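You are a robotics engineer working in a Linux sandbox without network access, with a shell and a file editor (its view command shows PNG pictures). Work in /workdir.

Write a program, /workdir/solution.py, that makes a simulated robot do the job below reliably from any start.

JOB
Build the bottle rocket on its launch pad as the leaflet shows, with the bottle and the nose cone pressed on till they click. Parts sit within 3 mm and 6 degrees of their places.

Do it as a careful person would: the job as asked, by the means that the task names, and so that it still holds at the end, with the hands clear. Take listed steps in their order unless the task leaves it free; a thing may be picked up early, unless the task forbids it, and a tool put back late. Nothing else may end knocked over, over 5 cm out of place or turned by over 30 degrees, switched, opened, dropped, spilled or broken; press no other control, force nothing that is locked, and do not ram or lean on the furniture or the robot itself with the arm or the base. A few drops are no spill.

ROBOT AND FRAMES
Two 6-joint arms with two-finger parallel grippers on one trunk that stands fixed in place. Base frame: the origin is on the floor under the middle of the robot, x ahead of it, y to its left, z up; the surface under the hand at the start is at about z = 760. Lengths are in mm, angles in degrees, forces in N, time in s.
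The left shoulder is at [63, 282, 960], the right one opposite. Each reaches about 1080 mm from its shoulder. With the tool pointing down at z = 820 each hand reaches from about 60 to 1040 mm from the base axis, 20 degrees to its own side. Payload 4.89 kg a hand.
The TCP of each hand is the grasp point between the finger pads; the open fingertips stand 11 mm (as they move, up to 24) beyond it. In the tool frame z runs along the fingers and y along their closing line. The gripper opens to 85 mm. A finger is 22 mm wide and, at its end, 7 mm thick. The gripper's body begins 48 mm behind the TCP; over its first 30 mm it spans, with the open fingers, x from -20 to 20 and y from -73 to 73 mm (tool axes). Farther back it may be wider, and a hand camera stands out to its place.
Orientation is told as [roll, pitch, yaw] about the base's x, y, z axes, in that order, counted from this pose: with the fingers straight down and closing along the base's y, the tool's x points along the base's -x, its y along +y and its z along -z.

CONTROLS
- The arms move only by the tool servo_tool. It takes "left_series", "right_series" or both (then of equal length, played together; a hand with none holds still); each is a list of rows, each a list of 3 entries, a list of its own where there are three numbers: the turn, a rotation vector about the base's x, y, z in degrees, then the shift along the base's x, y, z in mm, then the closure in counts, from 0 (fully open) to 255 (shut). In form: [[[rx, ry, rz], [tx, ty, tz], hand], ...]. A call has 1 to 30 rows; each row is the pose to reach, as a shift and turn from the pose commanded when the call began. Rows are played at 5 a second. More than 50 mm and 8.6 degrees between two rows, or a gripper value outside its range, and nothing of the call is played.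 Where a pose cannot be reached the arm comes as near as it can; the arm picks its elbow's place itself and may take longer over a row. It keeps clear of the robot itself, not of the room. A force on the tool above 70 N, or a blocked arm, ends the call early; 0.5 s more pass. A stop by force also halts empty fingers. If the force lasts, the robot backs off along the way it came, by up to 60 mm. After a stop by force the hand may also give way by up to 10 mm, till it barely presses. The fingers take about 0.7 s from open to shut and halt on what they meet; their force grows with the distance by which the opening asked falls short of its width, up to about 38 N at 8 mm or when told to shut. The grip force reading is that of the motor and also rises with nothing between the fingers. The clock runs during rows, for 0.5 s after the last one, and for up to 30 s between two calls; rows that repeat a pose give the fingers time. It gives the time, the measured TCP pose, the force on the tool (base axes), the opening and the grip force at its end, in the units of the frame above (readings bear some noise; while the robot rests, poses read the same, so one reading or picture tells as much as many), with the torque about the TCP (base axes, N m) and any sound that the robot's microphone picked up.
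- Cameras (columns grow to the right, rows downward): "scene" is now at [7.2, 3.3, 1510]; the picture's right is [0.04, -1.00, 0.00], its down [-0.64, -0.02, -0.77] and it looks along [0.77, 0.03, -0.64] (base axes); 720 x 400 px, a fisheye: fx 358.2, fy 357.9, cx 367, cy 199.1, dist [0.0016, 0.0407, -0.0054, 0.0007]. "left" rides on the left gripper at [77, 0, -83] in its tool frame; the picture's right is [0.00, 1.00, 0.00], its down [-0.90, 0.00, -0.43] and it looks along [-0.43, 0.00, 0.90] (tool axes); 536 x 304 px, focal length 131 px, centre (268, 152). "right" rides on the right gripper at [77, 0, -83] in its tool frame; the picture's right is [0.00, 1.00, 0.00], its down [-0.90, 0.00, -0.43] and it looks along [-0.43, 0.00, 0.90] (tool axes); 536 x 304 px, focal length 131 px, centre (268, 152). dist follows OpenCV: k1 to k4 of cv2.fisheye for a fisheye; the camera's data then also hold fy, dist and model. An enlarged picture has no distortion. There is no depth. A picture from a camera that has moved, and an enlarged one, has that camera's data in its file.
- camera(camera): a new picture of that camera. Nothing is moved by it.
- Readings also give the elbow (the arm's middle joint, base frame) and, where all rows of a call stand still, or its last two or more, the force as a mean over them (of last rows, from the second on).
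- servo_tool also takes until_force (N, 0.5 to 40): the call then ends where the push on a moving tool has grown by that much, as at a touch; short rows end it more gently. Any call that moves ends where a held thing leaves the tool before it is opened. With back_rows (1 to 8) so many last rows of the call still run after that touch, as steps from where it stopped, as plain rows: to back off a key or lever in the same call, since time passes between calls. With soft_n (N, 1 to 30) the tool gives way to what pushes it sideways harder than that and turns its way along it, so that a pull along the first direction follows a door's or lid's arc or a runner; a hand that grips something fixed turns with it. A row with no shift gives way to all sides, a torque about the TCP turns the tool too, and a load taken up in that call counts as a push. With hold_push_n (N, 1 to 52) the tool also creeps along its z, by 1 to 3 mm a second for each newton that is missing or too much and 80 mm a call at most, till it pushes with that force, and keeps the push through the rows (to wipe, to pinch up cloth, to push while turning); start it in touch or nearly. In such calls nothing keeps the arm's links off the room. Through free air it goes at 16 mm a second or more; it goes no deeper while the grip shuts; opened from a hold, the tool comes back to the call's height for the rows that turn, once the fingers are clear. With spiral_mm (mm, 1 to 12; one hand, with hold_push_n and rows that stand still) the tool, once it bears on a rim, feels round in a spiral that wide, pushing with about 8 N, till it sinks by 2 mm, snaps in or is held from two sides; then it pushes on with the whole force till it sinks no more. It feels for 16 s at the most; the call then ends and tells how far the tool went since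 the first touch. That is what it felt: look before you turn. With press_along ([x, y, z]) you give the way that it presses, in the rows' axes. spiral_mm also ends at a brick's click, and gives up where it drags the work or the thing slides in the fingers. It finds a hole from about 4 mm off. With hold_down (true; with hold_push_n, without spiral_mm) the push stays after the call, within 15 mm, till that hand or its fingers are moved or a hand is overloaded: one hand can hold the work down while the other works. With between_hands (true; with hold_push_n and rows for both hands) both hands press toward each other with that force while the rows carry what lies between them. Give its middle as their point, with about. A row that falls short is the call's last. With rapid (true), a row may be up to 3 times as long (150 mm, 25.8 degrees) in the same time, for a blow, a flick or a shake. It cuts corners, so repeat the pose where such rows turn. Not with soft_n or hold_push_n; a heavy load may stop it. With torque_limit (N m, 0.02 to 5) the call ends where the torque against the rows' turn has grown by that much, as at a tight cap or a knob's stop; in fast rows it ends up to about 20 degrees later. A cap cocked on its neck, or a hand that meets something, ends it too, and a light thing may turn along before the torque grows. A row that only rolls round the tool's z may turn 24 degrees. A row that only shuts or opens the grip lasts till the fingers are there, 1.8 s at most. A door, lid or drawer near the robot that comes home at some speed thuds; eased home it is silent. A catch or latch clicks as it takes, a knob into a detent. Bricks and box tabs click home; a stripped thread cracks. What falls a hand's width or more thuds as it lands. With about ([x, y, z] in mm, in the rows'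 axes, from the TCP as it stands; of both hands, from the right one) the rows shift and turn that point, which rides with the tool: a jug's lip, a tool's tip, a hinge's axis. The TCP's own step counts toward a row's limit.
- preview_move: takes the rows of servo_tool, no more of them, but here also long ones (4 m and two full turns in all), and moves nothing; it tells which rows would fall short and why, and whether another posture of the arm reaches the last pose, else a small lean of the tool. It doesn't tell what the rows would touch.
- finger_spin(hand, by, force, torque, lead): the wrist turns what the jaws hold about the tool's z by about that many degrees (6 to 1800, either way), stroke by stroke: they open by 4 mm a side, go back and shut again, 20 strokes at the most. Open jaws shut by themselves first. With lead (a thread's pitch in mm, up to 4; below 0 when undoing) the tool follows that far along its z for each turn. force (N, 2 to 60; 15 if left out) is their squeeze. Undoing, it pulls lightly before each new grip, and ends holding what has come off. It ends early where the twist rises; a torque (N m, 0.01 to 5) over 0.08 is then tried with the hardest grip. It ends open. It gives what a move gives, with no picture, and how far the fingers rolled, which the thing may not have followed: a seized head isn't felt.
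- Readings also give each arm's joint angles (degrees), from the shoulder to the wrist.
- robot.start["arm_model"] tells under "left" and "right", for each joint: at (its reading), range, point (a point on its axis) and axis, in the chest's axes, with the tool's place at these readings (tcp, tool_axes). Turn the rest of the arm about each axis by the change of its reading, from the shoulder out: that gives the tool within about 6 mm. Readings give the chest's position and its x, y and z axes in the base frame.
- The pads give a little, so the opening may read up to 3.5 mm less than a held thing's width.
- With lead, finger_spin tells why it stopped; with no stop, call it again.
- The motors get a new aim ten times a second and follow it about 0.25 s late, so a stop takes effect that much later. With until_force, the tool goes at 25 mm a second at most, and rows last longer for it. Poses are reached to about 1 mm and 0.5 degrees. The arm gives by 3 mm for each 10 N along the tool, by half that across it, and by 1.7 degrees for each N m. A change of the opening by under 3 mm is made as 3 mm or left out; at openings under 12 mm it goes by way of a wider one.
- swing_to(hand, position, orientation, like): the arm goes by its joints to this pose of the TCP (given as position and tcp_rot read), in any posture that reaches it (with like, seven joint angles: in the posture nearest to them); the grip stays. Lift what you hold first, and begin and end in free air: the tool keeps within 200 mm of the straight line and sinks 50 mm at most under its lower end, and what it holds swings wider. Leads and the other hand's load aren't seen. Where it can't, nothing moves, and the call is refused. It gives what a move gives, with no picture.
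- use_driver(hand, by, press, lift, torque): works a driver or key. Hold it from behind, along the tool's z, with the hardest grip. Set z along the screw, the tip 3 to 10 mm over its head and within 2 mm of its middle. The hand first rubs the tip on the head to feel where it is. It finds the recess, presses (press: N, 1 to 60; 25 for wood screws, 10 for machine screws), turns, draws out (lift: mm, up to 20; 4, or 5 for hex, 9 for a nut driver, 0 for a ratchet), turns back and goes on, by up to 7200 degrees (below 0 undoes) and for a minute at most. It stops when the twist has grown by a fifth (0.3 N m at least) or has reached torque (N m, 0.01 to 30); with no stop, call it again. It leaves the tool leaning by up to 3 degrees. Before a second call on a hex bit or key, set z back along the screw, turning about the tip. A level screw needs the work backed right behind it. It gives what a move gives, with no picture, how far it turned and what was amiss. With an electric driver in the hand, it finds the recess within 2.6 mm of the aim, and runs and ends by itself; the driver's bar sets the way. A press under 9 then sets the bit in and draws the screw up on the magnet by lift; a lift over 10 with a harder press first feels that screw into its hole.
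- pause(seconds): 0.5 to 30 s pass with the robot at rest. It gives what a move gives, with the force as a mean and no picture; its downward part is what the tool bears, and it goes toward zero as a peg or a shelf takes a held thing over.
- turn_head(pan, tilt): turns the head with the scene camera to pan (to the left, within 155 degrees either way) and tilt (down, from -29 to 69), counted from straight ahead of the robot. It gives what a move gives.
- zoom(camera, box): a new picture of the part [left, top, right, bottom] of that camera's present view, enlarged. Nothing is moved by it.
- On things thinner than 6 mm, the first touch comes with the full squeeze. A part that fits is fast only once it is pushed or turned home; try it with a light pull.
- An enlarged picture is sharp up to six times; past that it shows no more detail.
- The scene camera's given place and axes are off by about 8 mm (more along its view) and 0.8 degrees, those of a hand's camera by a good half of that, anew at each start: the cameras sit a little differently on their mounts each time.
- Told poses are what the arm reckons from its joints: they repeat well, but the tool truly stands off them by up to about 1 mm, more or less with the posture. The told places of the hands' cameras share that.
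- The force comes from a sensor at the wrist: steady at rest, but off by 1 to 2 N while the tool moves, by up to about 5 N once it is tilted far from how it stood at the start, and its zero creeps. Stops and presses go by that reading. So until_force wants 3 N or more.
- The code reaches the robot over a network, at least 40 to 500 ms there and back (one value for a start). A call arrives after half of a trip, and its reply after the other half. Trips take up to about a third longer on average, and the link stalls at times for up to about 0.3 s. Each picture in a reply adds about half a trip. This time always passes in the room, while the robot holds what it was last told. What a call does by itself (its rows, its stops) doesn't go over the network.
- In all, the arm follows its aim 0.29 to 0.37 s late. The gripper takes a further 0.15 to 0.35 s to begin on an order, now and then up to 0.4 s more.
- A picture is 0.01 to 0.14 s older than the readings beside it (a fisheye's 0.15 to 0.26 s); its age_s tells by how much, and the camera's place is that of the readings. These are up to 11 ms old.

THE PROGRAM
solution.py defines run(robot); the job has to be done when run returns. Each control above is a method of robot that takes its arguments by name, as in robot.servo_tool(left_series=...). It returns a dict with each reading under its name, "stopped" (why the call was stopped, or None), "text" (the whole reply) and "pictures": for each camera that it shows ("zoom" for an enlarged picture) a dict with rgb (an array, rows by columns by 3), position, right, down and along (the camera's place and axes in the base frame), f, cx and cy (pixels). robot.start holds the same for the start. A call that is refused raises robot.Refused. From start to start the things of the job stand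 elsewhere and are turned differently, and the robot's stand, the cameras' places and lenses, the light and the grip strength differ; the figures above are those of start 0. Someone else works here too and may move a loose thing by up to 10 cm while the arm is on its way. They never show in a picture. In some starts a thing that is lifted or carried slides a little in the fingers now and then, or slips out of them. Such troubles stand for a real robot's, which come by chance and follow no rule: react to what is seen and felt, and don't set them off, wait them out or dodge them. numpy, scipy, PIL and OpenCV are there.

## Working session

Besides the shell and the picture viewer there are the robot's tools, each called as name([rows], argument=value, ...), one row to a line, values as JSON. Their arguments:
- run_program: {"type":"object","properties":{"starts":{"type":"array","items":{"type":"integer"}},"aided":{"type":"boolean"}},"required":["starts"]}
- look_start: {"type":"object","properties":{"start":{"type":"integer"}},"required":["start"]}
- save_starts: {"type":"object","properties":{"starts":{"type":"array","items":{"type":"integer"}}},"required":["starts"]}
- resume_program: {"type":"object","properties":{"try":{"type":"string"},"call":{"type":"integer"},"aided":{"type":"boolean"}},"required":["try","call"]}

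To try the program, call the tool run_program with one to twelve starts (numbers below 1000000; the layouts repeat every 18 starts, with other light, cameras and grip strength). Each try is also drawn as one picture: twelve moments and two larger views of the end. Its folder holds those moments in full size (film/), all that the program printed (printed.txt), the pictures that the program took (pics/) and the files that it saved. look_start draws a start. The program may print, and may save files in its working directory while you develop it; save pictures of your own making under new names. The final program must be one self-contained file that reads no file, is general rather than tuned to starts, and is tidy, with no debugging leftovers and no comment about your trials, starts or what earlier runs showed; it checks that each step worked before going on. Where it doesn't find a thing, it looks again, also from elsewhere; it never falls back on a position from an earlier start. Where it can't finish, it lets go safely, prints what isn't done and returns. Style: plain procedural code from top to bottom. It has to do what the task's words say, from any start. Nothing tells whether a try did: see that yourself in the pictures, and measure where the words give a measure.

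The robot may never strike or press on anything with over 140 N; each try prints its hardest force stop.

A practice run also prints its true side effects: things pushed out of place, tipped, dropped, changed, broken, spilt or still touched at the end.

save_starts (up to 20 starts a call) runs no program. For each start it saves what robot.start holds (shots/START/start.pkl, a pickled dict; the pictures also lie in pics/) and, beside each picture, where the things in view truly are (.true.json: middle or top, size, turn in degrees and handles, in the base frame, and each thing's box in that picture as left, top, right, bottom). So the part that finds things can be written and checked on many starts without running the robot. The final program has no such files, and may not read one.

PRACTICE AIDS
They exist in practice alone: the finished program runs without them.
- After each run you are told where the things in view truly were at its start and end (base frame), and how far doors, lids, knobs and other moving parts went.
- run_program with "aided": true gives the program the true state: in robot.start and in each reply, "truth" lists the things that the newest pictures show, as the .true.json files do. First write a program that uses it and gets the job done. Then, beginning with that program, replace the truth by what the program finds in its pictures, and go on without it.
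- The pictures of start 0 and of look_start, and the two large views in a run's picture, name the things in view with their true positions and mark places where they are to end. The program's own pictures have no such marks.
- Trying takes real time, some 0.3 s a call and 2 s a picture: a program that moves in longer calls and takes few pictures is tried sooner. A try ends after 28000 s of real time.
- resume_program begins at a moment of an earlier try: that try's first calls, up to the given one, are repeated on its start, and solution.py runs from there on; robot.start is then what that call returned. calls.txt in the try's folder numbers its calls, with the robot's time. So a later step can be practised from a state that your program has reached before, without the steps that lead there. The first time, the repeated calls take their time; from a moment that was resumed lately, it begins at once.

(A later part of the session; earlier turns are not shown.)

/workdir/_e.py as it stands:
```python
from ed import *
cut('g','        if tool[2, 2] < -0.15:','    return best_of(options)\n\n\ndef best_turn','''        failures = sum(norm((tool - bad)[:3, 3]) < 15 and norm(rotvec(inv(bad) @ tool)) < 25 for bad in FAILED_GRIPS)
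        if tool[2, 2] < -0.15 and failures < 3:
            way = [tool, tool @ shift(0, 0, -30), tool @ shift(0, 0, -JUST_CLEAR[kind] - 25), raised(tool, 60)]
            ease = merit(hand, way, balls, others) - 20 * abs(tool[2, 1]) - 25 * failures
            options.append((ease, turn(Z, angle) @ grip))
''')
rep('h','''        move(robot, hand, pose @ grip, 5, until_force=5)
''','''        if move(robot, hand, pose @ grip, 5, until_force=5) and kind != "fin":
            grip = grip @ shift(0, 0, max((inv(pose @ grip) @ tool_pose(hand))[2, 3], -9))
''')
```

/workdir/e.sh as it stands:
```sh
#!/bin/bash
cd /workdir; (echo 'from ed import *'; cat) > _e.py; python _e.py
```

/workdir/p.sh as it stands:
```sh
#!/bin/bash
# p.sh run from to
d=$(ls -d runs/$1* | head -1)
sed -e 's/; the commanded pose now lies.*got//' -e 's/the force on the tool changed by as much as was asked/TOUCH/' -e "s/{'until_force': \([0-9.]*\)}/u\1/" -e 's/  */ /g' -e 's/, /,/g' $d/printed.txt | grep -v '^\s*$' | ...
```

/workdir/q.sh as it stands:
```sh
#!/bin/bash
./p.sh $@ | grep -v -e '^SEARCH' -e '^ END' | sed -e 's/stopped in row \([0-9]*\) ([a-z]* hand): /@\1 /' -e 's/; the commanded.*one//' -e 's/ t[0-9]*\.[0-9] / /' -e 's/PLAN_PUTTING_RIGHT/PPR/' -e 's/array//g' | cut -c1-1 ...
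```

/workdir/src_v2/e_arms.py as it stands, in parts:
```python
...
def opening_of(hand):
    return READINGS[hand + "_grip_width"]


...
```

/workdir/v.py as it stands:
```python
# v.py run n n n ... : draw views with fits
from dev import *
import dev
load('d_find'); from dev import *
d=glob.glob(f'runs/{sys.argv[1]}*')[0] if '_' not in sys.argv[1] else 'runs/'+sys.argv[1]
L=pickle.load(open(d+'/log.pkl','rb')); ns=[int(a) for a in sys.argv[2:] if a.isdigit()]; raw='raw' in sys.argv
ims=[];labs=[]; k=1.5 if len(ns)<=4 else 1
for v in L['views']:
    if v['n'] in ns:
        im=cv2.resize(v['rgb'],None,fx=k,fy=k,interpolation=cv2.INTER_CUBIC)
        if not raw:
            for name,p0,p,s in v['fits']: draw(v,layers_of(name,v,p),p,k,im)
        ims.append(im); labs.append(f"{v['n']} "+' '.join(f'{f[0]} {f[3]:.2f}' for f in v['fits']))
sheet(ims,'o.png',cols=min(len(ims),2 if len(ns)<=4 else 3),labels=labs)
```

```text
truly, at the end (base frame, mm): launch pad middle [773.0, -52.0, 802.0], turned -84.0 degrees; fin collar middle [773.0, -51.0, 812.0], turned 2.0 degrees; rocket fin middle [771.0, -4.0, 824.0], turned 92.0 degrees; rocket fin middle [725.0, -53.0, 824.0], turned -178.0 degrees; rocket fin middle [775.0, -99.0, 824.0], turned -88.0 degrees; rocket fin middle [821.0, -49.0, 824.0], turned 2.0 degrees; rocket bottle middle [773.0, -51.0, 892.0], turned -149.0 degrees; nose cone middle [773.0, -51.0, 979.0], turned -66.0 degrees; short bottle sleeve middle [775.0, 355.0, 804.0], turned -90.0 degrees; tall bottle sleeve middle [775.0, 485.0, 817.0], turned -90.0 degrees; glue gun switch middle [815.0, -466.0, 846.0], turned to -12.0 degrees (shut -12.0, open 12.0); rocket second parts board middle [810.0, -281.0, 772.0], turned -85.0 degrees; hot glue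 stick middle [815.0, -536.0, 865.0], turned 0.0 degrees; hot glue gun middle [815.0, -496.0, 815.0], turned 90.0 degrees; glue gun trigger middle [815.0, -505.0, 804.0], slid to -0.0 (shut 0.0, open 10.0); rocket first parts board middle [806.0, 142.0, 770.0], turned -100.0 degrees
truly, parts that move: glue gun switch turns from -12 (shut) to 12 (open) degrees: -12 at the start, -12 to -12 on the way, -12 at the end; glue gun trigger slides from 0 (shut) to 10 (open) mm: -0 at the start, -0 to -0 on the way, -0 at the end
                                                                                                                                                                                                                                                                                                                                                                                                                                                                                                                                                                                                                                                                                                                                                                                                                                                                                                                                                                                                                                                                                                                                                                                                                                                                                                                                                                                                                                                                                                                                                                                                                                                                                                                                                                                                                                                                                                                                            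                                                                                                                                                                                                                                                                                                                                                                                                                                                                                                                                                                                                  END ['cone'] 241 spiral#42 yel3#151 snap#201 snap#236

start 15: the program ran to its end; ended at 506 s after 249 calls; force stops 0; side effects: none; picture: runs/025_start15/film.png
truly, at the start (base frame, mm): launch pad middle [718.0, 24.0, 802.0], turned -81.0 degrees; fin collar middle [662.0, 222.0, 791.0], turned -95.0 degrees; rocket fin middle [751.0, 275.0, 800.0], turned -5.0 degrees; rocket fin middle [748.0, 235.0, 800.0], turned -5.0 degrees; rocket fin middle [744.0, 195.0, 800.0], turned -5.0 degrees; rocket fin middle [741.0, 155.0, 800.0], turned -5.0 degrees; rocket bottle middle [775.0, -178.0, 794.0], turned -32.0 degrees; nose cone middle [676.0, -192.0, 805.0], turned -89.0 degrees; short bottle sleeve middle [675.0, 405.0, 804.0], turned -90.0 degrees; rocket first parts board middle [704.0, 219.0, 770.0], turned -95.0 degrees; tall bottle sleeve middle [675.0, 535.0, 817.0], turned -90.0 degrees; plain bank tube middle [805.0, 410.0, 810.0], turned -90.0 degrees; rocket second parts board middle [708.0, -230.0, 772.0], turned -89.0 degrees; slotted card lid middle [805.0, 540.0, 767.0], turned -90.0 degrees; glue gun switch middle [715.0, -416.0, 846.0], turned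 to -12.0 degrees (shut -12.0, open 12.0); card ear middle [928.0, 490.0, 783.0], turned -75.0 degrees
truly, at the end (base frame, mm): launch pad middle [718.0, 24.0, 802.0], turned -81.0 degrees; fin collar middle [717.0, 23.0, 812.0], turned -91.0 degrees; rocket fin middle [718.0, 71.0, 824.0], turned 89.0 degrees; rocket fin middle [670.0, 24.0, 824.0], turned 179.0 degrees; rocket fin middle [717.0, -24.0, 824.0], turned -91.0 degrees; rocket fin middle [765.0, 23.0, 824.0], turned -1.0 degrees; rocket bottle middle [717.0, 23.0, 892.0], turned -133.0 degrees; nose cone middle [717.0, 23.0, 979.0], turned -75.0 degrees; short bottle sleeve middle [675.0, 405.0, 804.0], turned -90.0 degrees; hot glue stick middle [715.0, -486.0, 865.0], turned 0.0 degrees; hot glue gun middle [715.0, -446.0, 815.0], turned 90.0 degrees; glue gun trigger middle [715.0, -455.0, 804.0], slid to -0.0 (shut 0.0, open 10.0); tall bottle sleeve middle [675.0, 535.0, 817.0], turned -90.0 degrees; rocket second parts board middle [708.0, -230.0, 772.0], turned -89.0 degrees; rocket first parts board middle [704.0, 219.0, 770.0], turned -95.0 degrees; plain bank tube middle [805.0, 410.0, 810.0], turned -90.0 degrees
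truly, parts that move: glue gun switch turns from -12 (shut) to 12 (open) degrees: -12 at the start, -12 to -12 on the way, -12 at the end; glue gun trigger slides from 0 (shut) to 10 (open) mm: -0 at the start, -0 to -0 on the way, -0 at the end
                                                                                                                                                                                                                                                                                                                                                                                                                                                                                                                                                                                                                                                                                                                                                                                                                                                                                                                                                                                                                                                                                                                                                                                                                                                                                                                                                                                                                                                                                                                                                                                                                                                                                                                                                                                                                                                                                                                                                                                                                                                                                                                                                                                                                                        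                                                                                                                                                                                                                                                                                                                END ['cone'] 249 take!#21 snap#209 snap#244

start 16: the program ran to its end; ended at 535 s after 298 calls; force stops 0; side effects: none; picture: runs/025_start16/film.png
truly, at the start (base frame, mm): launch pad middle [746.0, 123.0, 802.0], turned -97.0 degrees; fin collar middle [717.0, 305.0, 791.0], turned -90.0 degrees; rocket fin middle [802.0, 365.0, 800.0], turned 0.0 degrees; rocket fin middle [802.0, 325.0, 800.0], turned 0.0 degrees; rocket fin middle [802.0, 285.0, 800.0], turned 0.0 degrees; rocket fin middle [802.0, 245.0, 800.0], turned 0.0 degrees; rocket bottle middle [798.0, -59.0, 794.0], turned 170.0 degrees; nose cone middle [724.0, -72.0, 805.0], turned -94.0 degrees; short bottle sleeve middle [725.0, 505.0, 804.0], turned -90.0 degrees; tall bottle sleeve middle [725.0, 635.0, 817.0], turned -90.0 degrees; glue gun switch middle [765.0, -316.0, 846.0], turned to -12.0 degrees (shut -12.0, open 12.0); rocket second parts board middle [753.0, -112.0, 772.0], turned -94.0 degrees; plain bank tube middle [855.0, 510.0, 810.0], turned -90.0 degrees; hot glue stick middle [765.0, -386.0, 865.0], turned 0.0 degrees; rocket first parts board middle [760.0, 305.0, 770.0], turned -90.0 degrees; hot glue gun middle [765.0, -346.0, 815.0], turned 90.0 degrees
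truly, at the end (base frame, mm): launch pad middle [746.0, 123.0, 802.0], turned -97.0 degrees; fin collar middle [746.0, 123.0, 812.0], turned -91.0 degrees; rocket fin middle [747.0, 171.0, 824.0], turned 89.0 degrees; rocket fin middle [698.0, 124.0, 824.0], turned 179.0 degrees; rocket fin middle [745.0, 75.0, 824.0], turned -91.0 degrees; rocket fin middle [794.0, 123.0, 824.0], turned -1.0 degrees; rocket bottle middle [746.0, 123.0, 892.0], turned -110.0 degrees; nose cone middle [746.0, 123.0, 979.0], turned -55.0 degrees; glue gun switch middle [765.0, -316.0, 846.0], turned to -12.0 degrees (shut -12.0, open 12.0); hot glue gun middle [765.0, -346.0, 815.0], turned 90.0 degrees; short bottle sleeve middle [725.0, 505.0, 804.0], turned -90.0 degrees; rocket first parts board middle [760.0, 305.0, 770.0], turned -90.0 degrees; rocket second parts board middle [746.0, -110.0, 772.0], turned -93.0 degrees; hot glue stick middle [877.0, -345.0, 813.0], turned 61.0 degrees; tall bottle sleeve middle [725.0, 635.0, 817.0], turned -90.0 degrees; hot plate switch middle [669.0, -653.0, 782.0], turned to -12.0 degrees (shut -12.0, open 12.0)
truly, parts that move: glue gun switch turns from -12 (shut) to 12 (open) degrees: -12 at the start, -12 to -12 on the way, -12 at the end; glue gun trigger slides from 0 (shut) to 10 (open) mm: -0 at the start, -0 to -0 on the way, -0 at the end; hot plate switch turns from -12 (shut) to 12 (open) degrees: -12 at the start, -12 to -12 on the way, -12 at the end
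                                                                                                                                                                                                                                                                                                                                                                                                                                                                                                                                                                                                                                                                                                                                                                                                                                                                                                                                                                                                                                                                                                                                                                                                                                                                                                                                                                                                                                                                                                                                                                                                                                                                                                                                                                                                                                                                                                                                                                                                                                                                                                                                                                                                                                                                                                                                                                                                                                                                 END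 ['cone'] 298 take!#21 DROP#105 thud#105 set_in!#106 red4#130 yel4#159 bot5#220 snap#238 DROP#254 thud#254 set_in!#255 snap#293

start 17: the program ran to its end; ended at 449 s after 237 calls; force stops 0; side effects: none; picture: runs/025_start17/film.png
truly, at the start (base frame, mm): launch pad middle [854.0, 35.0, 802.0], turned -107.0 degrees; fin collar middle [818.0, 284.0, 791.0], turned -164.0 degrees; rocket fin middle [898.0, 324.0, 800.0], turned 4.0 degrees; rocket fin middle [901.0, 284.0, 800.0], turned 4.0 degrees; rocket fin middle [903.0, 244.0, 800.0], turned 4.0 degrees; rocket fin middle [906.0, 204.0, 800.0], turned 4.0 degrees; rocket bottle middle [857.0, -222.0, 795.0], turned 81.0 degrees; nose cone middle [820.0, -122.0, 805.0], turned -86.0 degrees; glue gun switch middle [865.0, -366.0, 846.0], turned to -12.0 degrees (shut -12.0, open 12.0); short bottle sleeve middle [825.0, 455.0, 804.0], turned -90.0 degrees; hot glue stick middle [865.0, -436.0, 865.0], turned 0.0 degrees; rocket first parts board middle [860.0, 262.0, 770.0], turned -86.0 degrees; hot glue gun middle [865.0, -396.0, 815.0], turned 90.0 degrees; glue gun trigger middle [865.0, -405.0, 804.0], slid to -0.0 (shut 0.0, open 10.0); rocket second parts board middle [855.0, -158.0, 772.0], turned -86.0 degrees; tall bottle sleeve middle [825.0, 585.0, 817.0], turned -90.0 degrees
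truly, at the end (base frame, mm): launch pad middle [854.0, 35.0, 802.0], turned -107.0 degrees; fin collar middle [854.0, 35.0, 812.0], turned -179.0 degrees; rocket fin middle [854.0, 82.0, 824.0], turned 91.0 degrees; rocket fin middle [806.0, 34.0, 824.0], turned -179.0 degrees; rocket fin middle [854.0, -13.0, 824.0], turned -89.0 degrees; rocket fin middle [902.0, 35.0, 824.0], turned 1.0 degrees; rocket bottle middle [854.0, 35.0, 892.0], turned -153.0 degrees; nose cone middle [854.0, 35.0, 979.0], turned -84.0 degrees; glue gun switch middle [865.0, -366.0, 846.0], turned to -12.0 degrees (shut -12.0, open 12.0); short bottle sleeve middle [825.0, 455.0, 804.0], turned -90.0 degrees; hot glue stick middle [865.0, -436.0, 865.0], turned 0.0 degrees; hot glue gun middle [865.0, -396.0, 815.0], turned 90.0 degrees; glue gun trigger middle [865.0, -405.0, 804.0], slid to -0.0 (shut 0.0, open 10.0); rocket first parts board middle [861.0, 259.0, 770.0], turned -88.0 degrees; tall bottle sleeve middle [825.0, 585.0, 817.0], turned -90.0 degrees; rocket second parts board middle [855.0, -158.0, 772.0], turned -86.0 degrees
truly, parts that move: glue gun switch turns from -12 (shut) to 12 (open) degrees: -12 at the start, -12 to -12 on the way, -12 at the end; glue gun trigger slides from 0 (shut) to 10 (open) mm: -0 at the start, -0 to -0 on the way, -0 at the end
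                                                                                                                                                                                                                                                                                                                                                                                                                                                                                                                                                                                                                                                                                                                                                                                                                                                                                                                                                                                                                                                                                                                                                                                                                                                                                                                                                                                                                                                                                                                                                                                                                                                                                                                                                                                                                                                                                                                                                                                                                                                                                                                                                                                                                                                                                                                                                                                                                                                                                                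                                                        END ['cone'] 237 yel4#148 snap#197 snap#232

start 0: the program ran to its end; ended at 531 s after 252 calls; force stops 0; side effects: none; picture: runs/025_start0/film.png
truly, at the start (base frame, mm): launch pad middle [871.0, 57.0, 802.0], turned -82.0 degrees; fin collar middle [811.0, 206.0, 791.0], turned 140.0 degrees; rocket fin middle [881.0, 324.0, 800.0], turned 5.0 degrees; rocket fin middle [884.0, 284.0, 800.0], turned 5.0 degrees; rocket fin middle [888.0, 244.0, 800.0], turned 5.0 degrees; rocket fin middle [891.0, 204.0, 800.0], turned 5.0 degrees; rocket bottle middle [839.0, -219.0, 794.0], turned 4.0 degrees; nose cone middle [828.0, -117.0, 805.0], turned -90.0 degrees; short bottle sleeve middle [825.0, 455.0, 804.0], turned -90.0 degrees; rocket first parts board middle [845.0, 260.0, 770.0], turned -85.0 degrees; tall bottle sleeve middle [825.0, 585.0, 817.0], turned -90.0 degrees; plain bank tube middle [955.0, 460.0, 810.0], turned -90.0 degrees; glue gun switch middle [865.0, -366.0, 846.0], turned to -12.0 degrees (shut -12.0, open 12.0)
truly, at the end (base frame, mm): launch pad middle [870.0, 54.0, 802.0], turned -83.0 degrees; fin collar middle [870.0, 54.0, 812.0], turned 92.0 degrees; rocket fin middle [869.0, 102.0, 824.0], turned 92.0 degrees; rocket fin middle [823.0, 53.0, 824.0], turned -178.0 degrees; rocket fin middle [872.0, 7.0, 824.0], turned -88.0 degrees; rocket fin middle [918.0, 56.0, 824.0], turned 2.0 degrees; rocket bottle middle [870.0, 54.0, 892.0], turned -131.0 degrees; nose cone middle [870.0, 54.0, 979.0], turned -89.0 degrees; glue gun switch middle [865.0, -366.0, 846.0], turned to -12.0 degrees (shut -12.0, open 12.0); short bottle sleeve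 middle [825.0, 455.0, 804.0], turned -90.0 degrees; hot glue gun middle [865.0, -396.0, 815.0], turned 90.0 degrees; glue gun trigger middle [865.0, -405.0, 804.0], slid to -0.0 (shut 0.0, open 10.0); rocket first parts board middle [845.0, 260.0, 770.0], turned -85.0 degrees; tall bottle sleeve middle [825.0, 585.0, 817.0], turned -90.0 degrees; rocket second parts board middle [860.0, -155.0, 772.0], turned -90.0 degrees
truly, parts that move: glue gun switch turns from -12 (shut) to 12 (open) degrees: -12 at the start, -12 to -12 on the way, -12 at the end; glue gun trigger slides from 0 (shut) to 10 (open) mm: -0 at the start, -0 to -0 on the way, -0 at the end
                                                                                                                                                                                                                                                                                                                                                                                                                                                                                                                                                                                                                                                                                                                                                                                                                                                                                                                                                                                                                                                                                                                                                                                                                                                                                                                                                                                                                                                                                                                                                                                                                                                                                                                                                                                            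                                                                                                                                                                                                                                                                                                                                                                                                                                                                                                                                                                                                                                                                                                                                        END ['cone'] 252 spiral#42 red4#93 spiral#203 snap#212 snap#247

start 4: the program ran to its end; ended at 430 s after 254 calls; force stops 0; side effects: none; picture: runs/025_start4/film.png
truly, at the start (base frame, mm): launch pad middle [790.0, 39.0, 802.0], turned -78.0 degrees; fin collar middle [765.0, 229.0, 791.0], turned -83.0 degrees; rocket fin middle [842.0, 299.0, 800.0], turned 7.0 degrees; rocket fin middle [847.0, 260.0, 800.0], turned 7.0 degrees; rocket fin middle [851.0, 220.0, 800.0], turned 7.0 degrees; rocket fin middle [856.0, 180.0, 800.0], turned 7.0 degrees; rocket bottle middle [853.0, -205.0, 842.0], turned -86.0 degrees; nose cone middle [781.0, -130.0, 805.0], turned -86.0 degrees; short bottle sleeve middle [775.0, 455.0, 804.0], turned -90.0 degrees; rocket first parts board middle [808.0, 235.0, 770.0], turned -83.0 degrees; rocket second parts board middle [816.0, -165.0, 772.0], turned -86.0 degrees; glue gun switch middle [815.0, -366.0, 846.0], turned to -12.0 degrees (shut -12.0, open 12.0); tall bottle sleeve middle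 [775.0, 585.0, 817.0], turned -90.0 degrees
truly, at the end (base frame, mm): launch pad middle [790.0, 39.0, 802.0], turned -78.0 degrees; fin collar middle [790.0, 39.0, 812.0], turned -89.0 degrees; rocket fin middle [789.0, 87.0, 824.0], turned 91.0 degrees; rocket fin middle [742.0, 39.0, 824.0], turned -179.0 degrees; rocket fin middle [791.0, -8.0, 824.0], turned -89.0 degrees; rocket fin middle [838.0, 40.0, 824.0], turned 1.0 degrees; rocket bottle middle [790.0, 39.0, 892.0], turned -75.0 degrees; nose cone middle [790.0, 39.0, 979.0], turned -70.0 degrees; glue gun switch middle [815.0, -366.0, 846.0], turned to -12.0 degrees (shut -12.0, open 12.0); hot glue stick middle [815.0, -436.0, 865.0], turned 0.0 degrees; short bottle sleeve middle [775.0, 455.0, 804.0], turned -90.0 degrees; hot glue gun middle [815.0, -396.0, 815.0], turned 90.0 degrees; glue gun trigger middle [815.0, -405.0, 804.0], slid to -0.0 (shut 0.0, open 10.0); rocket first parts board middle [808.0, 234.0, 770.0], turned -83.0 degrees; tall bottle sleeve middle [775.0, 585.0, 817.0], turned -90.0 degrees; rocket second parts board middle [816.0, -165.0, 772.0], turned -86.0 degrees
truly, parts that move: glue gun switch turns from -12 (shut) to 12 (open) degrees: -12 at the start, -12 to -12 on the way, -12 at the end; glue gun trigger slides from 0 (shut) to 10 (open) mm: -0 at the start, -0 to -0 on the way, -0 at the end
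                                                                                                                                                                                                                                                                                                                                                                                                                                                                                                                                                                                                                                                                                                                                                                                                                                                                                                                                                                                                                                                                                                                                                                                                                                                                                                                                                                                                                                                                                                                                                                                                                                                                                                                                                                                                                                                                                                                                                                                                                                                                                                                                                                                                                                                                                                                                                                                                                                                                                                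                                                       END ['cone'] 254 snap#202 take!#211 snap#249

start 6: the program ran to its end; ended at 559 s after 319 calls; force stops 0; side effects: none; picture: runs/025_start6/film.png
truly, at the start (base frame, mm): launch pad middle [867.0, 30.0, 802.0], turned -84.0 degrees; fin collar middle [811.0, 176.0, 791.0], turned 139.0 degrees; rocket fin middle [891.0, 301.0, 800.0], turned 1.0 degrees; rocket fin middle [892.0, 262.0, 800.0], turned 1.0 degrees; rocket fin middle [893.0, 222.0, 800.0], turned 1.0 degrees; rocket fin middle [894.0, 182.0, 800.0], turned 1.0 degrees; rocket bottle middle [830.0, -212.0, 794.0], turned 81.0 degrees; nose cone middle [828.0, -117.0, 805.0], turned -90.0 degrees; glue gun switch middle [865.0, -366.0, 846.0], turned to -12.0 degrees (shut -12.0, open 12.0); hot glue stick middle [865.0, -436.0, 865.0], turned 0.0 degrees; hot glue gun middle [865.0, -396.0, 815.0], turned 90.0 degrees; rocket second parts board middle [860.0, -155.0, 772.0], turned -90.0 degrees; hot glue stick middle [977.0, -395.0, 813.0], turned 61.0 degrees; short bottle sleeve middle [825.0, 455.0, 804.0], turned -90.0 degrees; rocket first parts board middle [851.0, 240.0, 770.0], turned -89.0 degrees; hot glue stick middle [995.0, -426.0, 813.0], turned 180.0 degrees
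truly, at the end (base frame, mm): launch pad middle [866.0, 30.0, 802.0], turned -83.0 degrees; fin collar middle [866.0, 30.0, 812.0], turned -179.0 degrees; rocket fin middle [866.0, 77.0, 824.0], turned 91.0 degrees; rocket fin middle [819.0, 28.0, 824.0], turned -179.0 degrees; rocket fin middle [867.0, -18.0, 824.0], turned -89.0 degrees; rocket fin middle [914.0, 31.0, 824.0], turned 1.0 degrees; rocket bottle middle [866.0, 30.0, 892.0], turned -135.0 degrees; nose cone middle [866.0, 30.0, 979.0], turned -90.0 degrees; glue gun switch middle [865.0, -366.0, 846.0], turned to -12.0 degrees (shut -12.0, open 12.0); short bottle sleeve middle [825.0, 455.0, 804.0], turned -90.0 degrees; hot glue stick middle [865.0, -436.0, 865.0], turned 0.0 degrees; hot glue gun middle [865.0, -396.0, 815.0], turned 90.0 degrees; rocket first parts board middle [851.0, 240.0, 770.0], turned -89.0 degrees; tall bottle sleeve middle [825.0, 585.0, 817.0], turned -90.0 degrees; rocket second parts board middle [860.0, -155.0, 772.0], turned -90.0 degrees
truly, parts that move: glue gun switch turns from -12 (shut) to 12 (open) degrees: -12 at the start, -12 to -12 on the way, -12 at the end; glue gun trigger slides from 0 (shut) to 10 (open) mm: -0 at the start, -0 to -0 on the way, -0 at the end
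                                                                                                                                                                                                                                                                                                                                                                                                                                                                                                                                                                                                                                                                                                                                                                                                                                                                                                                                                                                                                                                                                                                                                                                                                                                                                                                                                                                                                                                                                                                                                                                                                                                                                                                                                                                                                                                                                                                                                                                                                                                                                                                                                                                                                                                                                                                                                                                                                                                                                  END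 ['cone'] 319 col19#33 red9#94 DROP#121 thud#121 set_in!#122 DROP#165 set_in!#166 spiral#270 snap#279 snap#314

start 7: the program ran to its end; ended at 493 s after 245 calls; force stops 0; side effects: none; picture: runs/025_start7/film.png
truly, at the start (base frame, mm): launch pad middle [841.0, 86.0, 802.0], turned -91.0 degrees; fin collar middle [770.0, 368.0, 791.0], turned -174.0 degrees; rocket fin middle [853.0, 357.0, 800.0], turned -1.0 degrees; rocket fin middle [853.0, 317.0, 800.0], turned -1.0 degrees; rocket fin middle [852.0, 277.0, 800.0], turned -1.0 degrees; rocket fin middle [852.0, 237.0, 800.0], turned -1.0 degrees; rocket bottle middle [749.0, -160.0, 794.0], turned -143.0 degrees; nose cone middle [775.0, -73.0, 805.0], turned -90.0 degrees; short bottle sleeve middle [775.0, 505.0, 804.0], turned -90.0 degrees; tall bottle sleeve middle [775.0, 635.0, 817.0], turned -90.0 degrees; rocket first parts board middle [811.0, 298.0, 770.0], turned -91.0 degrees; rocket second parts board middle [807.0, -110.0, 772.0], turned -90.0 degrees; plain bank tube middle [905.0, 510.0, 810.0], turned -90.0 degrees; glue gun switch middle [815.0, -316.0, 846.0], turned to -12.0 degrees (shut -12.0, open 12.0); hot glue stick middle [815.0, -386.0, 865.0], turned 0.0 degrees; hot glue gun middle [815.0, -346.0, 815.0], turned 90.0 degrees
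truly, at the end (base frame, mm): launch pad middle [841.0, 86.0, 802.0], turned -91.0 degrees; fin collar middle [841.0, 87.0, 812.0], turned 179.0 degrees; rocket fin middle [842.0, 134.0, 824.0], turned 89.0 degrees; rocket fin middle [794.0, 87.0, 824.0], turned 179.0 degrees; rocket fin middle [840.0, 39.0, 824.0], turned -91.0 degrees; rocket fin middle [889.0, 86.0, 824.0], turned -1.0 degrees; rocket bottle middle [841.0, 87.0, 892.0], turned -122.0 degrees; nose cone middle [841.0, 87.0, 979.0], turned -62.0 degrees; hot glue stick middle [815.0, -386.0, 865.0], turned 0.0 degrees; glue gun switch middle [815.0, -316.0, 846.0], turned to -12.0 degrees (shut -12.0, open 12.0); hot glue gun middle [815.0, -346.0, 815.0], turned 90.0 degrees; short bottle sleeve middle [775.0, 505.0, 804.0], turned -90.0 degrees; rocket first parts board middle [811.0, 298.0, 770.0], turned -91.0 degrees; rocket second parts board middle [807.0, -110.0, 772.0], turned -90.0 degrees; tall bottle sleeve middle [775.0, 635.0, 817.0], turned -90.0 degrees; hot plate switch middle [719.0, -653.0, 782.0], turned to -12.0 degrees (shut -12.0, open 12.0)
truly, parts that move: glue gun switch turns from -12 (shut) to 12 (open) degrees: -12 at the start, -12 to -12 on the way, -12 at the end; glue gun trigger slides from 0 (shut) to 10 (open) mm: -0 at the start, -0 to -0 on the way, -0 at the end; hot plate switch turns from -12 (shut) to 12 (open) degrees: -12 at the start, -12 to -12 on the way, -12 at the end
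                                                                                                                                                                                                                                                                                                                                                                                                                                                                                                                                                                                                                                                                                                                                                                                                                                                                                                                                                                                                                                                                                                                                                                                                                                                                                                                                                                                                                                                                                                                                                                                                                                                                                                                                                                                                                                                                                                                                                                                                                                                                                                                                                                                                                                                                                                                                                                                                                                                                                                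                                                       END ['cone'] 245 snap#193 take!#202 snap#240

start 8: the program ran to its end; ended at 610 s after 335 calls; force stops 0; side effects: none; picture: runs/025_start8/film.png
truly, at the start (base frame, mm): launch pad middle [679.0, -49.0, 802.0], turned -90.0 degrees; fin collar middle [828.0, 198.0, 782.0], turned 2.0 degrees; rocket fin middle [709.0, 222.0, 800.0], turned 6.0 degrees; rocket fin middle [714.0, 182.0, 800.0], turned 6.0 degrees; rocket fin middle [718.0, 143.0, 800.0], turned 6.0 degrees; rocket fin middle [722.0, 103.0, 800.0], turned 6.0 degrees; rocket bottle middle [707.0, -317.0, 794.0], turned 49.0 degrees; nose cone middle [678.0, -217.0, 805.0], turned -89.0 degrees; glue gun switch middle [715.0, -466.0, 846.0], turned to -12.0 degrees (shut -12.0, open 12.0); rocket second parts board middle [711.0, -254.0, 772.0], turned -89.0 degrees; hot glue stick middle [715.0, -536.0, 865.0], turned 0.0 degrees; hot glue gun middle [715.0, -496.0, 815.0], turned 90.0 degrees; short bottle sleeve middle [675.0, 355.0, 804.0], turned -90.0 degrees; hot glue stick middle [827.0, -495.0, 813.0], turned 61.0 degrees; rocket first parts board middle [674.0, 158.0, 770.0], turned -84.0 degrees; coin middle [858.0, -395.0, 765.0], turned 110.0 degrees
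truly, at the end (base frame, mm): launch pad middle [679.0, -49.0, 802.0], turned -90.0 degrees; fin collar middle [678.0, -49.0, 812.0], turned -1.0 degrees; rocket fin middle [679.0, -1.0, 824.0], turned 89.0 degrees; rocket fin middle [631.0, -48.0, 824.0], turned 179.0 degrees; rocket fin middle [677.0, -97.0, 824.0], turned -91.0 degrees; rocket fin middle [565.0, 104.0, 778.0], turned -174.0 degrees; rocket bottle middle [707.0, -317.0, 794.0], turned 49.0 degrees; nose cone middle [678.0, -217.0, 805.0], turned -89.0 degrees; short bottle sleeve middle [675.0, 355.0, 804.0], turned -90.0 degrees; glue gun switch middle [715.0, -466.0, 846.0], turned to -12.0 degrees (shut -12.0, open 12.0); tall bottle sleeve middle [675.0, 485.0, 817.0], turned -90.0 degrees; rocket second parts board middle [711.0, -254.0, 772.0], turned -89.0 degrees; hot glue stick middle [715.0, -536.0, 865.0], turned 0.0 degrees; hot glue gun middle [715.0, -496.0, 815.0], turned 90.0 degrees; rocket first parts board middle [674.0, 158.0, 770.0], turned -84.0 degrees; plain bank tube middle [805.0, 360.0, 810.0], turned -90.0 degrees
truly, parts that move: glue gun switch turns from -12 (shut) to 12 (open) degrees: -12 at the start, -12 to -12 on the way, -12 at the end
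                                                                                                                                                                                                                                                                                                                                                                                                                                                                                                                                                                                                                                                                                                                                                                                                                                                                                                                                                                                                                                                                                                                                                                                                                                                                                                                                                                                                                                                                                                                                                                                                                                                                                                                                                                                                                                                                                                                                                                                                                                                                                                                                                                                                                                                                                                                                                                                                                          END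 ['yellow fin in front'] 335 red24#62 red4#90 DROP#143 set_in!#144 take!#163 take!#182 take!#201 take!#220 take!#238 take!#257 take!#276 take!#295 take!#314 take!#333

start 12: the program ran to its end; ended at 481 s after 241 calls; force stops 0; side effects: none; picture: runs/025_start12/film.png
truly, at the start (base frame, mm): launch pad middle [849.0, -51.0, 802.0], turned -74.0 degrees; fin collar middle [818.0, 140.0, 791.0], turned -87.0 degrees; rocket fin middle [899.0, 205.0, 800.0], turned 3.0 degrees; rocket fin middle [901.0, 165.0, 800.0], turned 3.0 degrees; rocket fin middle [904.0, 125.0, 800.0], turned 3.0 degrees; rocket fin middle [906.0, 85.0, 800.0], turned 3.0 degrees; rocket bottle middle [920.0, -263.0, 795.0], turned 10.0 degrees; nose cone middle [830.0, -238.0, 805.0], turned -94.0 degrees; glue gun switch middle [865.0, -466.0, 846.0], turned to -12.0 degrees (shut -12.0, open 12.0); hot glue stick middle [865.0, -536.0, 865.0], turned 0.0 degrees; hot glue gun middle [865.0, -496.0, 815.0], turned 90.0 degrees; short bottle sleeve middle [825.0, 355.0, 804.0], turned -90.0 degrees; glue gun trigger middle [865.0, -505.0, 804.0], slid to -0.0 (shut 0.0, open 10.0); rocket second parts board middle [860.0, -278.0, 772.0], turned -94.0 degrees; rocket first parts board middle [861.0, 142.0, 770.0], turned -87.0 degrees; tall bottle sleeve middle [825.0, 485.0, 817.0], turned -90.0 degrees
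truly, at the end (base frame, mm): launch pad middle [849.0, -51.0, 802.0], turned -74.0 degrees; fin collar middle [849.0, -51.0, 812.0], turned -90.0 degrees; rocket fin middle [849.0, -4.0, 824.0], turned 90.0 degrees; rocket fin middle [801.0, -51.0, 824.0], turned 180.0 degrees; rocket fin middle [849.0, -99.0, 824.0], turned -90.0 degrees; rocket fin middle [897.0, -52.0, 824.0], turned 0.0 degrees; rocket bottle middle [849.0, -51.0, 892.0], turned 175.0 degrees; nose cone middle [849.0, -51.0, 979.0], turned -79.0 degrees; short bottle sleeve middle [825.0, 355.0, 804.0], turned -90.0 degrees; tall bottle sleeve middle [825.0, 485.0, 817.0], turned -90.0 degrees; glue gun switch middle [865.0, -466.0, 846.0], turned to -12.0 degrees (shut -12.0, open 12.0); rocket second parts board middle [860.0, -278.0, 772.0], turned -94.0 degrees; hot glue stick middle [865.0, -536.0, 865.0], turned 0.0 degrees; hot glue gun middle [865.0, -496.0, 815.0], turned 90.0 degrees; glue gun trigger middle [865.0, -505.0, 804.0], slid to -0.0 (shut 0.0, open 10.0)
truly, parts that move: glue gun switch turns from -12 (shut) to 12 (open) degrees: -12 at the start, -12 to -12 on the way, -12 at the end; glue gun trigger slides from 0 (shut) to 10 (open) mm: -0 at the start, -0 to -0 on the way, -0 at the end
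                                                                                                                                                                                                                                                                                                                                                                                                                                                                                                                                                                                                                                                                                                                                                                                                                                                                                                                                                                                                                                                                                                                                                                                                                                                                                                                                                                                                                                                                                                                                                                                                                                                                                                                                                                                                                                                                                                                                                                                                                                                                                                                                                                                                                                                                                                                                                                                                                                                                                                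                                                END ['cone'] 241 red3#90 bot3#179 snap#197 snap#236
```

```bash
cd /workdir; ./q.sh 025_start8 140 184 | grep -v 'rest \[' | cut -c1-140; python v.py 025_start8 148 150 152 156 159 178
```

```text
 #140 l n5 p[720.3,102.6,816.7] r[0.0,0.0,5.8] F[0.5,0.1,0.7] w4.9/30 
 #141 l n6 p[720.3,102.8,842.2] r[0.0,0.0,5.8] F[0.8,0.1,0.1] w4.9/30 
 #142 l n4 p[720.1,102.7,877.0] r[0.0,0.1,5.8] F[0.1,0.5,0.2] w4.9/30 
TAKE left yellow fin 4.7 -> True
 #143 l n11 p[720.5,83.0,952.1] r[0.1,0.3,4.9] F[1.0,0.2,0.3] w0.0/26 @4 the held thing left the tool 
 #144 l n0 {'seconds': 1.5} p[720.7,82.9,951.9] r[0.0,0.3,4.8] F[0.7,-0.6,0.2] w0.0/26 
TRAVEL @4 the held thing left the tool
SET_IN yellow fin at the back -> False
 #145 l n5 p[720.7,82.9,951.9] r[0.0,0.3,4.8] F[0.8,-0.3,-0.2] w85.1/0 
 #146 l n4 p[696.4,82.7,1038.0] r[0.3,-15.1,0.2] F[1.3,-0.2,0.6] w85.1/0 
 #148 l n8 p[587.3,94.7,917.3] r[-0.1,-17.2,-45.0] F[1.1,-0.2,0.4] w85.1/0 
 #150 l n14 p[586.0,122.0,918.8] r[-0.4,-16.7,44.8] F[1.7,-0.4,0.6] w85.1/0 
 fallen#149 yellow fin [ 550.7 103.8 813.2 -173.3 119.4] ny-0.00 share 0.97 err[ 0.8 0.4 -1. -0.3] tilt119
PPR left yellow fin -> (([10.1,0. ,24. ]),([ 0.9,-0. ,0.5]),4.7)
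 #152 l n5 p[586.0,121.9,918.7] r[-0.3,-16.6,44.7] F[1.8,-0.8,0.4] w22.9/0 
 #153 l n24 p[571.1,109.8,885.5] r[2.0,4.0,-118.8] F[1.9,0.4,0.0] w22.9/0 
 #154 l n9 p[565.4,105.2,875.7] r[0.1,0.4,-173.5] F[1.0,0.1,0.4] w22.9/0 
 #155 l n5 u6 p[566.5,106.2,841.1] r[0.2,0.8,-173.5] F[0.5,0.0,0.2] w22.9/0 
 see#156 yellow fin [ 550.4 103.8 813.3 -173.6 119.7] moved[-0.3 -0. 0.1] share 0.96 err[ 0.3 0.5 -1. -0.6] tilt119
 #157 l n2 p[565.4,105.2,838.1] r[0.1,0.4,-173.5] F[0.9,0.4,0.3] w22.9/0 
 #158 l n11 u5 p[565.3,105.2,792.5] r[-0.5,0.4,-173.5] F[0.6,0.1,0.2] w22.9/0 
 see#159 yellow fin [ 549.2 103.3 813.2 -172.9 119.3] moved[-1.2 -0.5 -0.1] share 0.85 err[-0.7 0. -1. 0.1] tilt119
 #160 l n2 u5 p[565.3,105.2,792.6] r[0.0,0.3,-173.5] F[0.8,0.3,0.5] w22.9/0 
 #161 l n5 p[565.3,105.3,792.6] r[0.0,0.3,-173.0] F[1.1,0.3,0.1] w9.5/33 
 #162 l n5 p[565.3,105.3,792.7] r[0.0,0.3,-173.0] F[1.4,0.1,0.1] w23.2/0 
 #163 l n9 p[565.8,105.1,862.9] r[0.0,0.3,-173.0] F[1.3,0.3,0.5] w23.2/0 
TAKE left yellow fin 4.7 -> False
 #164 l n5 p[565.8,105.1,862.9] r[0.0,0.3,-173.0] F[1.3,0.3,0.4] w85.1/0 
 #165 l n23 p[543.8,105.5,1024.1] r[3.6,-13.1,-14.3] F[0.9,-0.9,1.0] w85.1/0 
 #166 l n3 p[542.7,105.7,1036.9] r[0.3,-15.2,-0.3] F[0.9,-0.9,1.0] w85.1/0 
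 #168 l n8 p[570.0,89.8,918.1] r[0.0,-17.0,-45.0] F[0.7,0.3,0.5] w85.1/0 
 #170 l n14 p[571.0,116.4,918.0] r[-0.5,-17.0,45.3] F[0.8,-0.5,1.3] w85.1/0 
 fallen#169 yellow fin [ 550.7 103.9 813.2 -173.3 119.4] ny-0.00 share 1.00 err[ 0.8 0.5 -1. -0.3] tilt119
PPR left yellow fin -> (([10.1,0. ,24. ]),([0.9,0. ,0.5]),4.7)
 #172 l n5 p[571.0,116.4,918.0] r[-0.5,-17.0,45.3] F[1.0,-0.7,1.2] w23.2/0 
 #173 l n8 p[565.5,106.1,875.3] r[0.3,-0.8,6.4] F[0.8,0.2,0.1] w23.2/0 
 #174 l n5 u6 p[566.2,105.7,840.8] r[-0.2,-0.6,6.4] F[0.6,0.2,0.8] w23.2/0 
 see#175 yellow fin [ 551. 103.8 813.4 -173.3 119.8] moved[ 0.3 -0.1 0.2] share 1.00 err[ 0.8 0.4 -1. -0.3] tilt119
 #176 l n2 p[566.1,105.6,838.7] r[0.0,-0.1,6.5] F[0.7,0.7,0.7] w23.2/0 
 #177 l n11 u5 p[566.8,105.5,792.0] r[-0.5,0.1,7.0] F[1.5,0.4,1.0] w23.2/0 
 see#178 yellow fin [ 551.2 104. 813.6 -173. 119.5] moved[0.2 0.3 0.2] share 0.92 err[ 1.2 0.6 -0.6 -0. ] tilt119
 #179 l n2 u5 p[567.6,105.5,793.3] r[-0.1,-0.5,6.3] F[0.5,-0.3,0.4] w23.2/0 
 #180 l n5 p[567.5,105.4,793.3] r[-0.1,-0.5,6.3] F[0.6,0.0,0.3] w9.5/32 
 #181 l n5 p[567.5,105.4,793.3] r[-0.1,-0.5,6.3] F[0.7,0.0,0.5] w23.2/0 
 #182 l n8 p[566.4,105.4,862.7] r[-0.1,-0.5,6.3] F[0.0,-0.1,0.5] w23.2/0 
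TAKE left yellow fin 4.7 -> False
 #183 l n5 p[566.3,105.4,862.7] r[-0.1,-0.5,6.3] F[-0.2,0.3,0.3] w84.8/0 
 #184 l n7 p[542.4,106.1,1038.5] r[0.2,-15.1,-0.1] F[0.8,-0.4,-0.2] w84.8/0 
```

View /workdir/o.png

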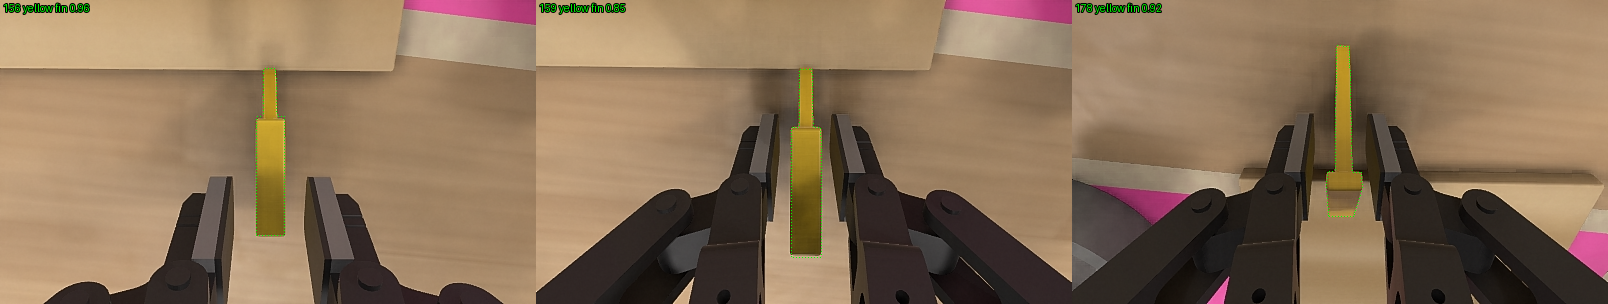

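```bash
cd /workdir; ./e.sh <<'EOF'
rep('h','if abs(opening_of(hand) - width) > 4:','if not -4 < opening_of(hand) - width < 5.5:')
EOF
f(){ ./q.sh $1 $2 $3 | cut -c1-150; echo; }; f 025_start14 34 47; f 025_start13 62 73;
```

```text
 held#34 collar [778.5 -50. 884.1 0.3 0.9] moved[ 0.5 -0.1 -0.8] share 0.63 err[ 1.2 -0.1 -0.4 0.3] tilt0
 #35 l n8 u5 p[774.3,-50.4,888.1] r[-0.3,1.1,-0.3] F[-0.5,-0.1,-0.1] w59.2/34 
 see#36 pad [774. -50.7 760.4 -0. 0.6] moved[-0.4 -0.5 -0.1] share 0.96 err[1.6 0.1 0.9 0. ] tilt0
 see#36 pad [774. -50.7 760.4 -0. 0.7] moved[ 0. -0. -0.] share 0.97 err[1.6 0.1 0.9 0. ] tilt0
 see#37 pad [773.1 -50.2 761.1 -0. 0.7] moved[-0.9 0.4 0.7] share 1.00 err[0.7 0.6 1.6 0. ] tilt0
 held#38 collar [774.1 -50.6 851.4 -0.2 0.1] moved[0. 0.1 0.1] share 0.61 err[ 1.1 -0.6 -0.1 0.8] tilt1
LINE_UP collar 0 -> True
 #39 l n30 u5 p[773.3,-50.6,857.9] r[-0.3,1.1,-0.3] F[-1.1,-0.1,-0.2] w59.2/34 @28 TOUCH 
 see#40 pad [773.3 -50.3 761.2 -0. 0.7] moved[-0.8 0.3 0.8] share 0.99 err[0.8 0.5 1.7 0. ] tilt0
 held#41 collar [773.1 -50.8 821.3 -0.2 0.1] moved[0. 0. 0.1] share 0.63 err[ 1.2 0.3 -0.2 0.8] tilt1
 #42 l n3 {'hold_push_n': 8,'spiral_mm': 4,'press_along': [0,0,-1]} p[773.2,-51.7,826.3] r[-0.1,0.8,0.1] F[0.1,-0.6,8.4] w59.2/34 {'the left tool went
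 #43 l n18 u8.0 p[773.1,-51.2,826.3] r[-0.1,0.7,-0.3] F[1.4,-0.9,-0.2] w59.2/34 @7 TOUCH 
SLIDE_ON collar 0 -> True
 #44 l n5 p[772.2,-50.7,825.8] r[0.0,1.2,-0.3] F[-0.5,-0.1,-0.1] w77.2/0 
 #45 l n8 p[773.5,-51.0,895.4] r[0.0,1.2,-0.3] F[-0.2,-0.4,-0.3] w77.2/0 
SET_IN collar -> True
SITS collar [-0.8 0. 1. ] [ 0.5 -0.2 -0.4] 0.83
SEAT collar -> True
. END ['cone'] 241 spiral#42 yel3#151 snap#201 snap#236

 held#62 red fin [755.2 3.8 874.6 89.4 0.3] moved[-0. -0.5 0.9] share 0.97 err[-0.7 -1. 1.5 -0.6] tilt0
 #63 l n8 u5 p[755.9,29.1,887.6] r[-0.2,12.0,90.1] F[0.1,-0.1,-0.8] w4.8/28 
 see#64 collar [756. -20.4 791.4 -0.1 0.1] moved[-0.1 0.2 0.1] share 0.95 err[-0.1 -1.4 1.9 -0.1] tilt0
 see#64 collar [756. -20.4 791.4 -0.1 0.1] moved[-0. 0. 0.] share 0.95 err[-0.1 -1.4 1.9 -0.1] tilt0
 see#65 collar [755.5 -18.9 791.2 -0.1 0.1] moved[-0.5 1.5 -0.2] share 0.75 err[-0.6 0. 1.7 -0.1] tilt0
 held#66 red fin [756. 2.8 841. 89.8 0.9] moved[-0.1 0.2 0.5] share 0.93 err[-0.1 -0.6 1.6 -0.2] tilt0
LINE_UP red fin on the left 0 -> True
 #67 l n30 u5 p[756.0,29.3,880.8] r[0.1,11.7,90.2] F[0.0,0.0,-1.2] w4.8/28 @10 TOUCH 
 see#68 collar [755.6 -19. 791.2 -0.1 0.1] moved[-0.4 1.4 -0.2] share 0.77 err[-0.4 -0. 1.7 -0.1] tilt0
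 held#69 red fin [755.7 3.4 834.3 89.9 1. ] moved[-0.1 0.1 0.3] share 0.89 err[-0.1 0. 1.9 -0.1] tilt0
 #70 l n3 {'hold_push_n': 8,'spiral_mm': 4,'press_along': [0,0,-1]} p[756.5,29.3,840.5] r[0.0,11.8,89.4] F[2.2,-2.8,5.5] w4.8/28 {'the left tool went 
 #71 l n17 u12.0 p[756.2,29.1,839.9] r[-0.2,12.0,90.3] F[-0.2,-0.7,-0.1] w4.8/28 @8 TOUCH 
SLIDE_ON red fin on the left 0 -> True
 #72 l n5 p[755.5,30.1,839.8] r[0.3,11.5,90.4] F[-0.2,-0.3,-0.6] w22.8/0 
 #73 l n8 p[755.0,44.4,908.2] r[0.2,11.5,90.4] F[-0.1,0.0,-0.9] w22.8/0 
SET_IN red fin on the left -> True
SITS red fin on the left [-0.1 1.6 -2. ] [-0. 0.8 1.8] 0.69
SEAT red fin on the left -> True
```

```bash
cd /workdir; ls runs/025_start13 runs/025_start13/film; ./q.sh 025_start13 72 160 | grep -e 'see#.*collar' -e spiral -e SITS | awk '!s[$1 $2]++' | cut -c1-120;  ./p.sh 025_start13 129 129 | cut -c1-420
```

```text
runs/025_start13:
calls.txt
film
film.png
log.pkl
pics
printed.txt
solution.py

runs/025_start13/film:
00_0s.png
01_29s.png
02_49s.png
03_74s.png
04_102s.png
05_150s.png
06_180s.png
07_225s.png
08_294s.png
09_372s.png
10_439s.png
11_541s.png
SITS red fin on the left [-0.1 1.6 -2. ] [-0. 0.8 1.8] 0.69
 see#89 collar [756.4 -20. 791.2 2.2 0.1] moved[ 0.4 0.4 -0.1] share 0.74 err[-0.6 -0. 1.7 0.2] tilt0
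 see#90 collar [757.1 -19.8 791.4 1.8 0.1] moved[0.6 0.2 0.2] share 0.93 err[ 0. 0.2 1.9 -0.2] tilt0
 see#91 collar [756.7 -19.8 791.1 1.8 0.1] moved[-0.4 -0.1 -0.3] share 0.82 err[-0.4 0.1 1.6 -0.2] tilt0
 see#94 collar [757.1 -20.1 791.5 1.8 0.2] moved[-0. -0.3 0.1] share 0.90 err[ 0. -0.1 2. -0.2] tilt0
 see#95 collar [756.6 -19.8 791. 1.8 0.2] moved[-0.5 0.2 -0.5] share 0.72 err[-0.5 0.1 1.5 -0.2] tilt0
 see#118 collar [756.6 -19.7 791.4 2. 0.2] moved[-0.5 0.3 -0.1] share 0.64 err[-0.5 0.2 1.9 -0. ] tilt0
 see#119 collar [758.4 -20.4 791.5 1.5 0.3] moved[ 1.8 -0.7 0.2] share 0.94 err[ 1.3 -0.5 2. -0.5] tilt0
 see#120 collar [756.9 -19.4 791.1 1.5 0.3] moved[-1.5 1. -0.5] share 0.70 err[-0.2 0.5 1.6 -0.5] tilt0
 see#123 collar [758. -21. 791.5 1.5 0.4] moved[-0.4 -0.6 -0.1] share 0.91 err[ 0.8 -1.1 2. -0.5] tilt0
 see#124 collar [756.9 -19.8 791.4 1.5 0.4] moved[-1.1 1.2 -0. ] share 0.62 err[-0.3 0.1 1.9 -0.5] tilt0
 see#127 collar [757.4 -19.8 791.4 1.5 0.4] moved[-0.6 1.3 -0. ] share 0.57 err[-0.8 0.2 1.9 0.5] tilt0
 #129 l n3 {'hold_push_n': 8,'spiral_mm': 4,'press_along': [0,0,-1]} p[713.4,-22.1,839.7] r[-0.4,1.7,-179.4] F[2.2,3.6,7
SITS yellow fin in front [ 1.3 0. -1.6] [0.4 0.6 2.3] 0.77
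 see#149 collar [758. -18.6 791.4 4. 0.4] moved[ 0. 2.4 -0. ] share 0.54 err[-0.1 0.4 1.9 0. ] tilt0
 see#150 collar [756.9 -20.1 791.4 3.6 0.3] moved[-1.1 -1.6 0.1] share 0.88 err[-1.2 -1.2 1.9 -0.4] tilt0
 see#151 collar [757.2 -19.3 792.2 3.6 0.2] moved[0.3 0.8 0.7] share 0.59 err[-0.9 -0.4 2.7 -0.4] tilt0
 see#154 collar [757.4 -20. 791.3 3.6 0.1] moved[ 0.5 0.1 -0.1] share 0.90 err[-0.7 -1.1 1.8 -0.4] tilt0
 see#155 collar [757.3 -19.3 791.6 3.6 0.1] moved[0. 0.7 0.2] share 0.56 err[-0.7 -0.4 2.1 -0.4] tilt0
 #129 t275.8 l n3 {'hold_push_n': 8,'spiral_mm': 4,'press_along': [0,0,-1]} p[713.4,-22.1,839.7] r[-0.4,1.7,-179.4] F[2.2,3.6,7.4] w5.2/28 {'the left tool went since the first touch': [0.3,-0.3,-0.3]}
```

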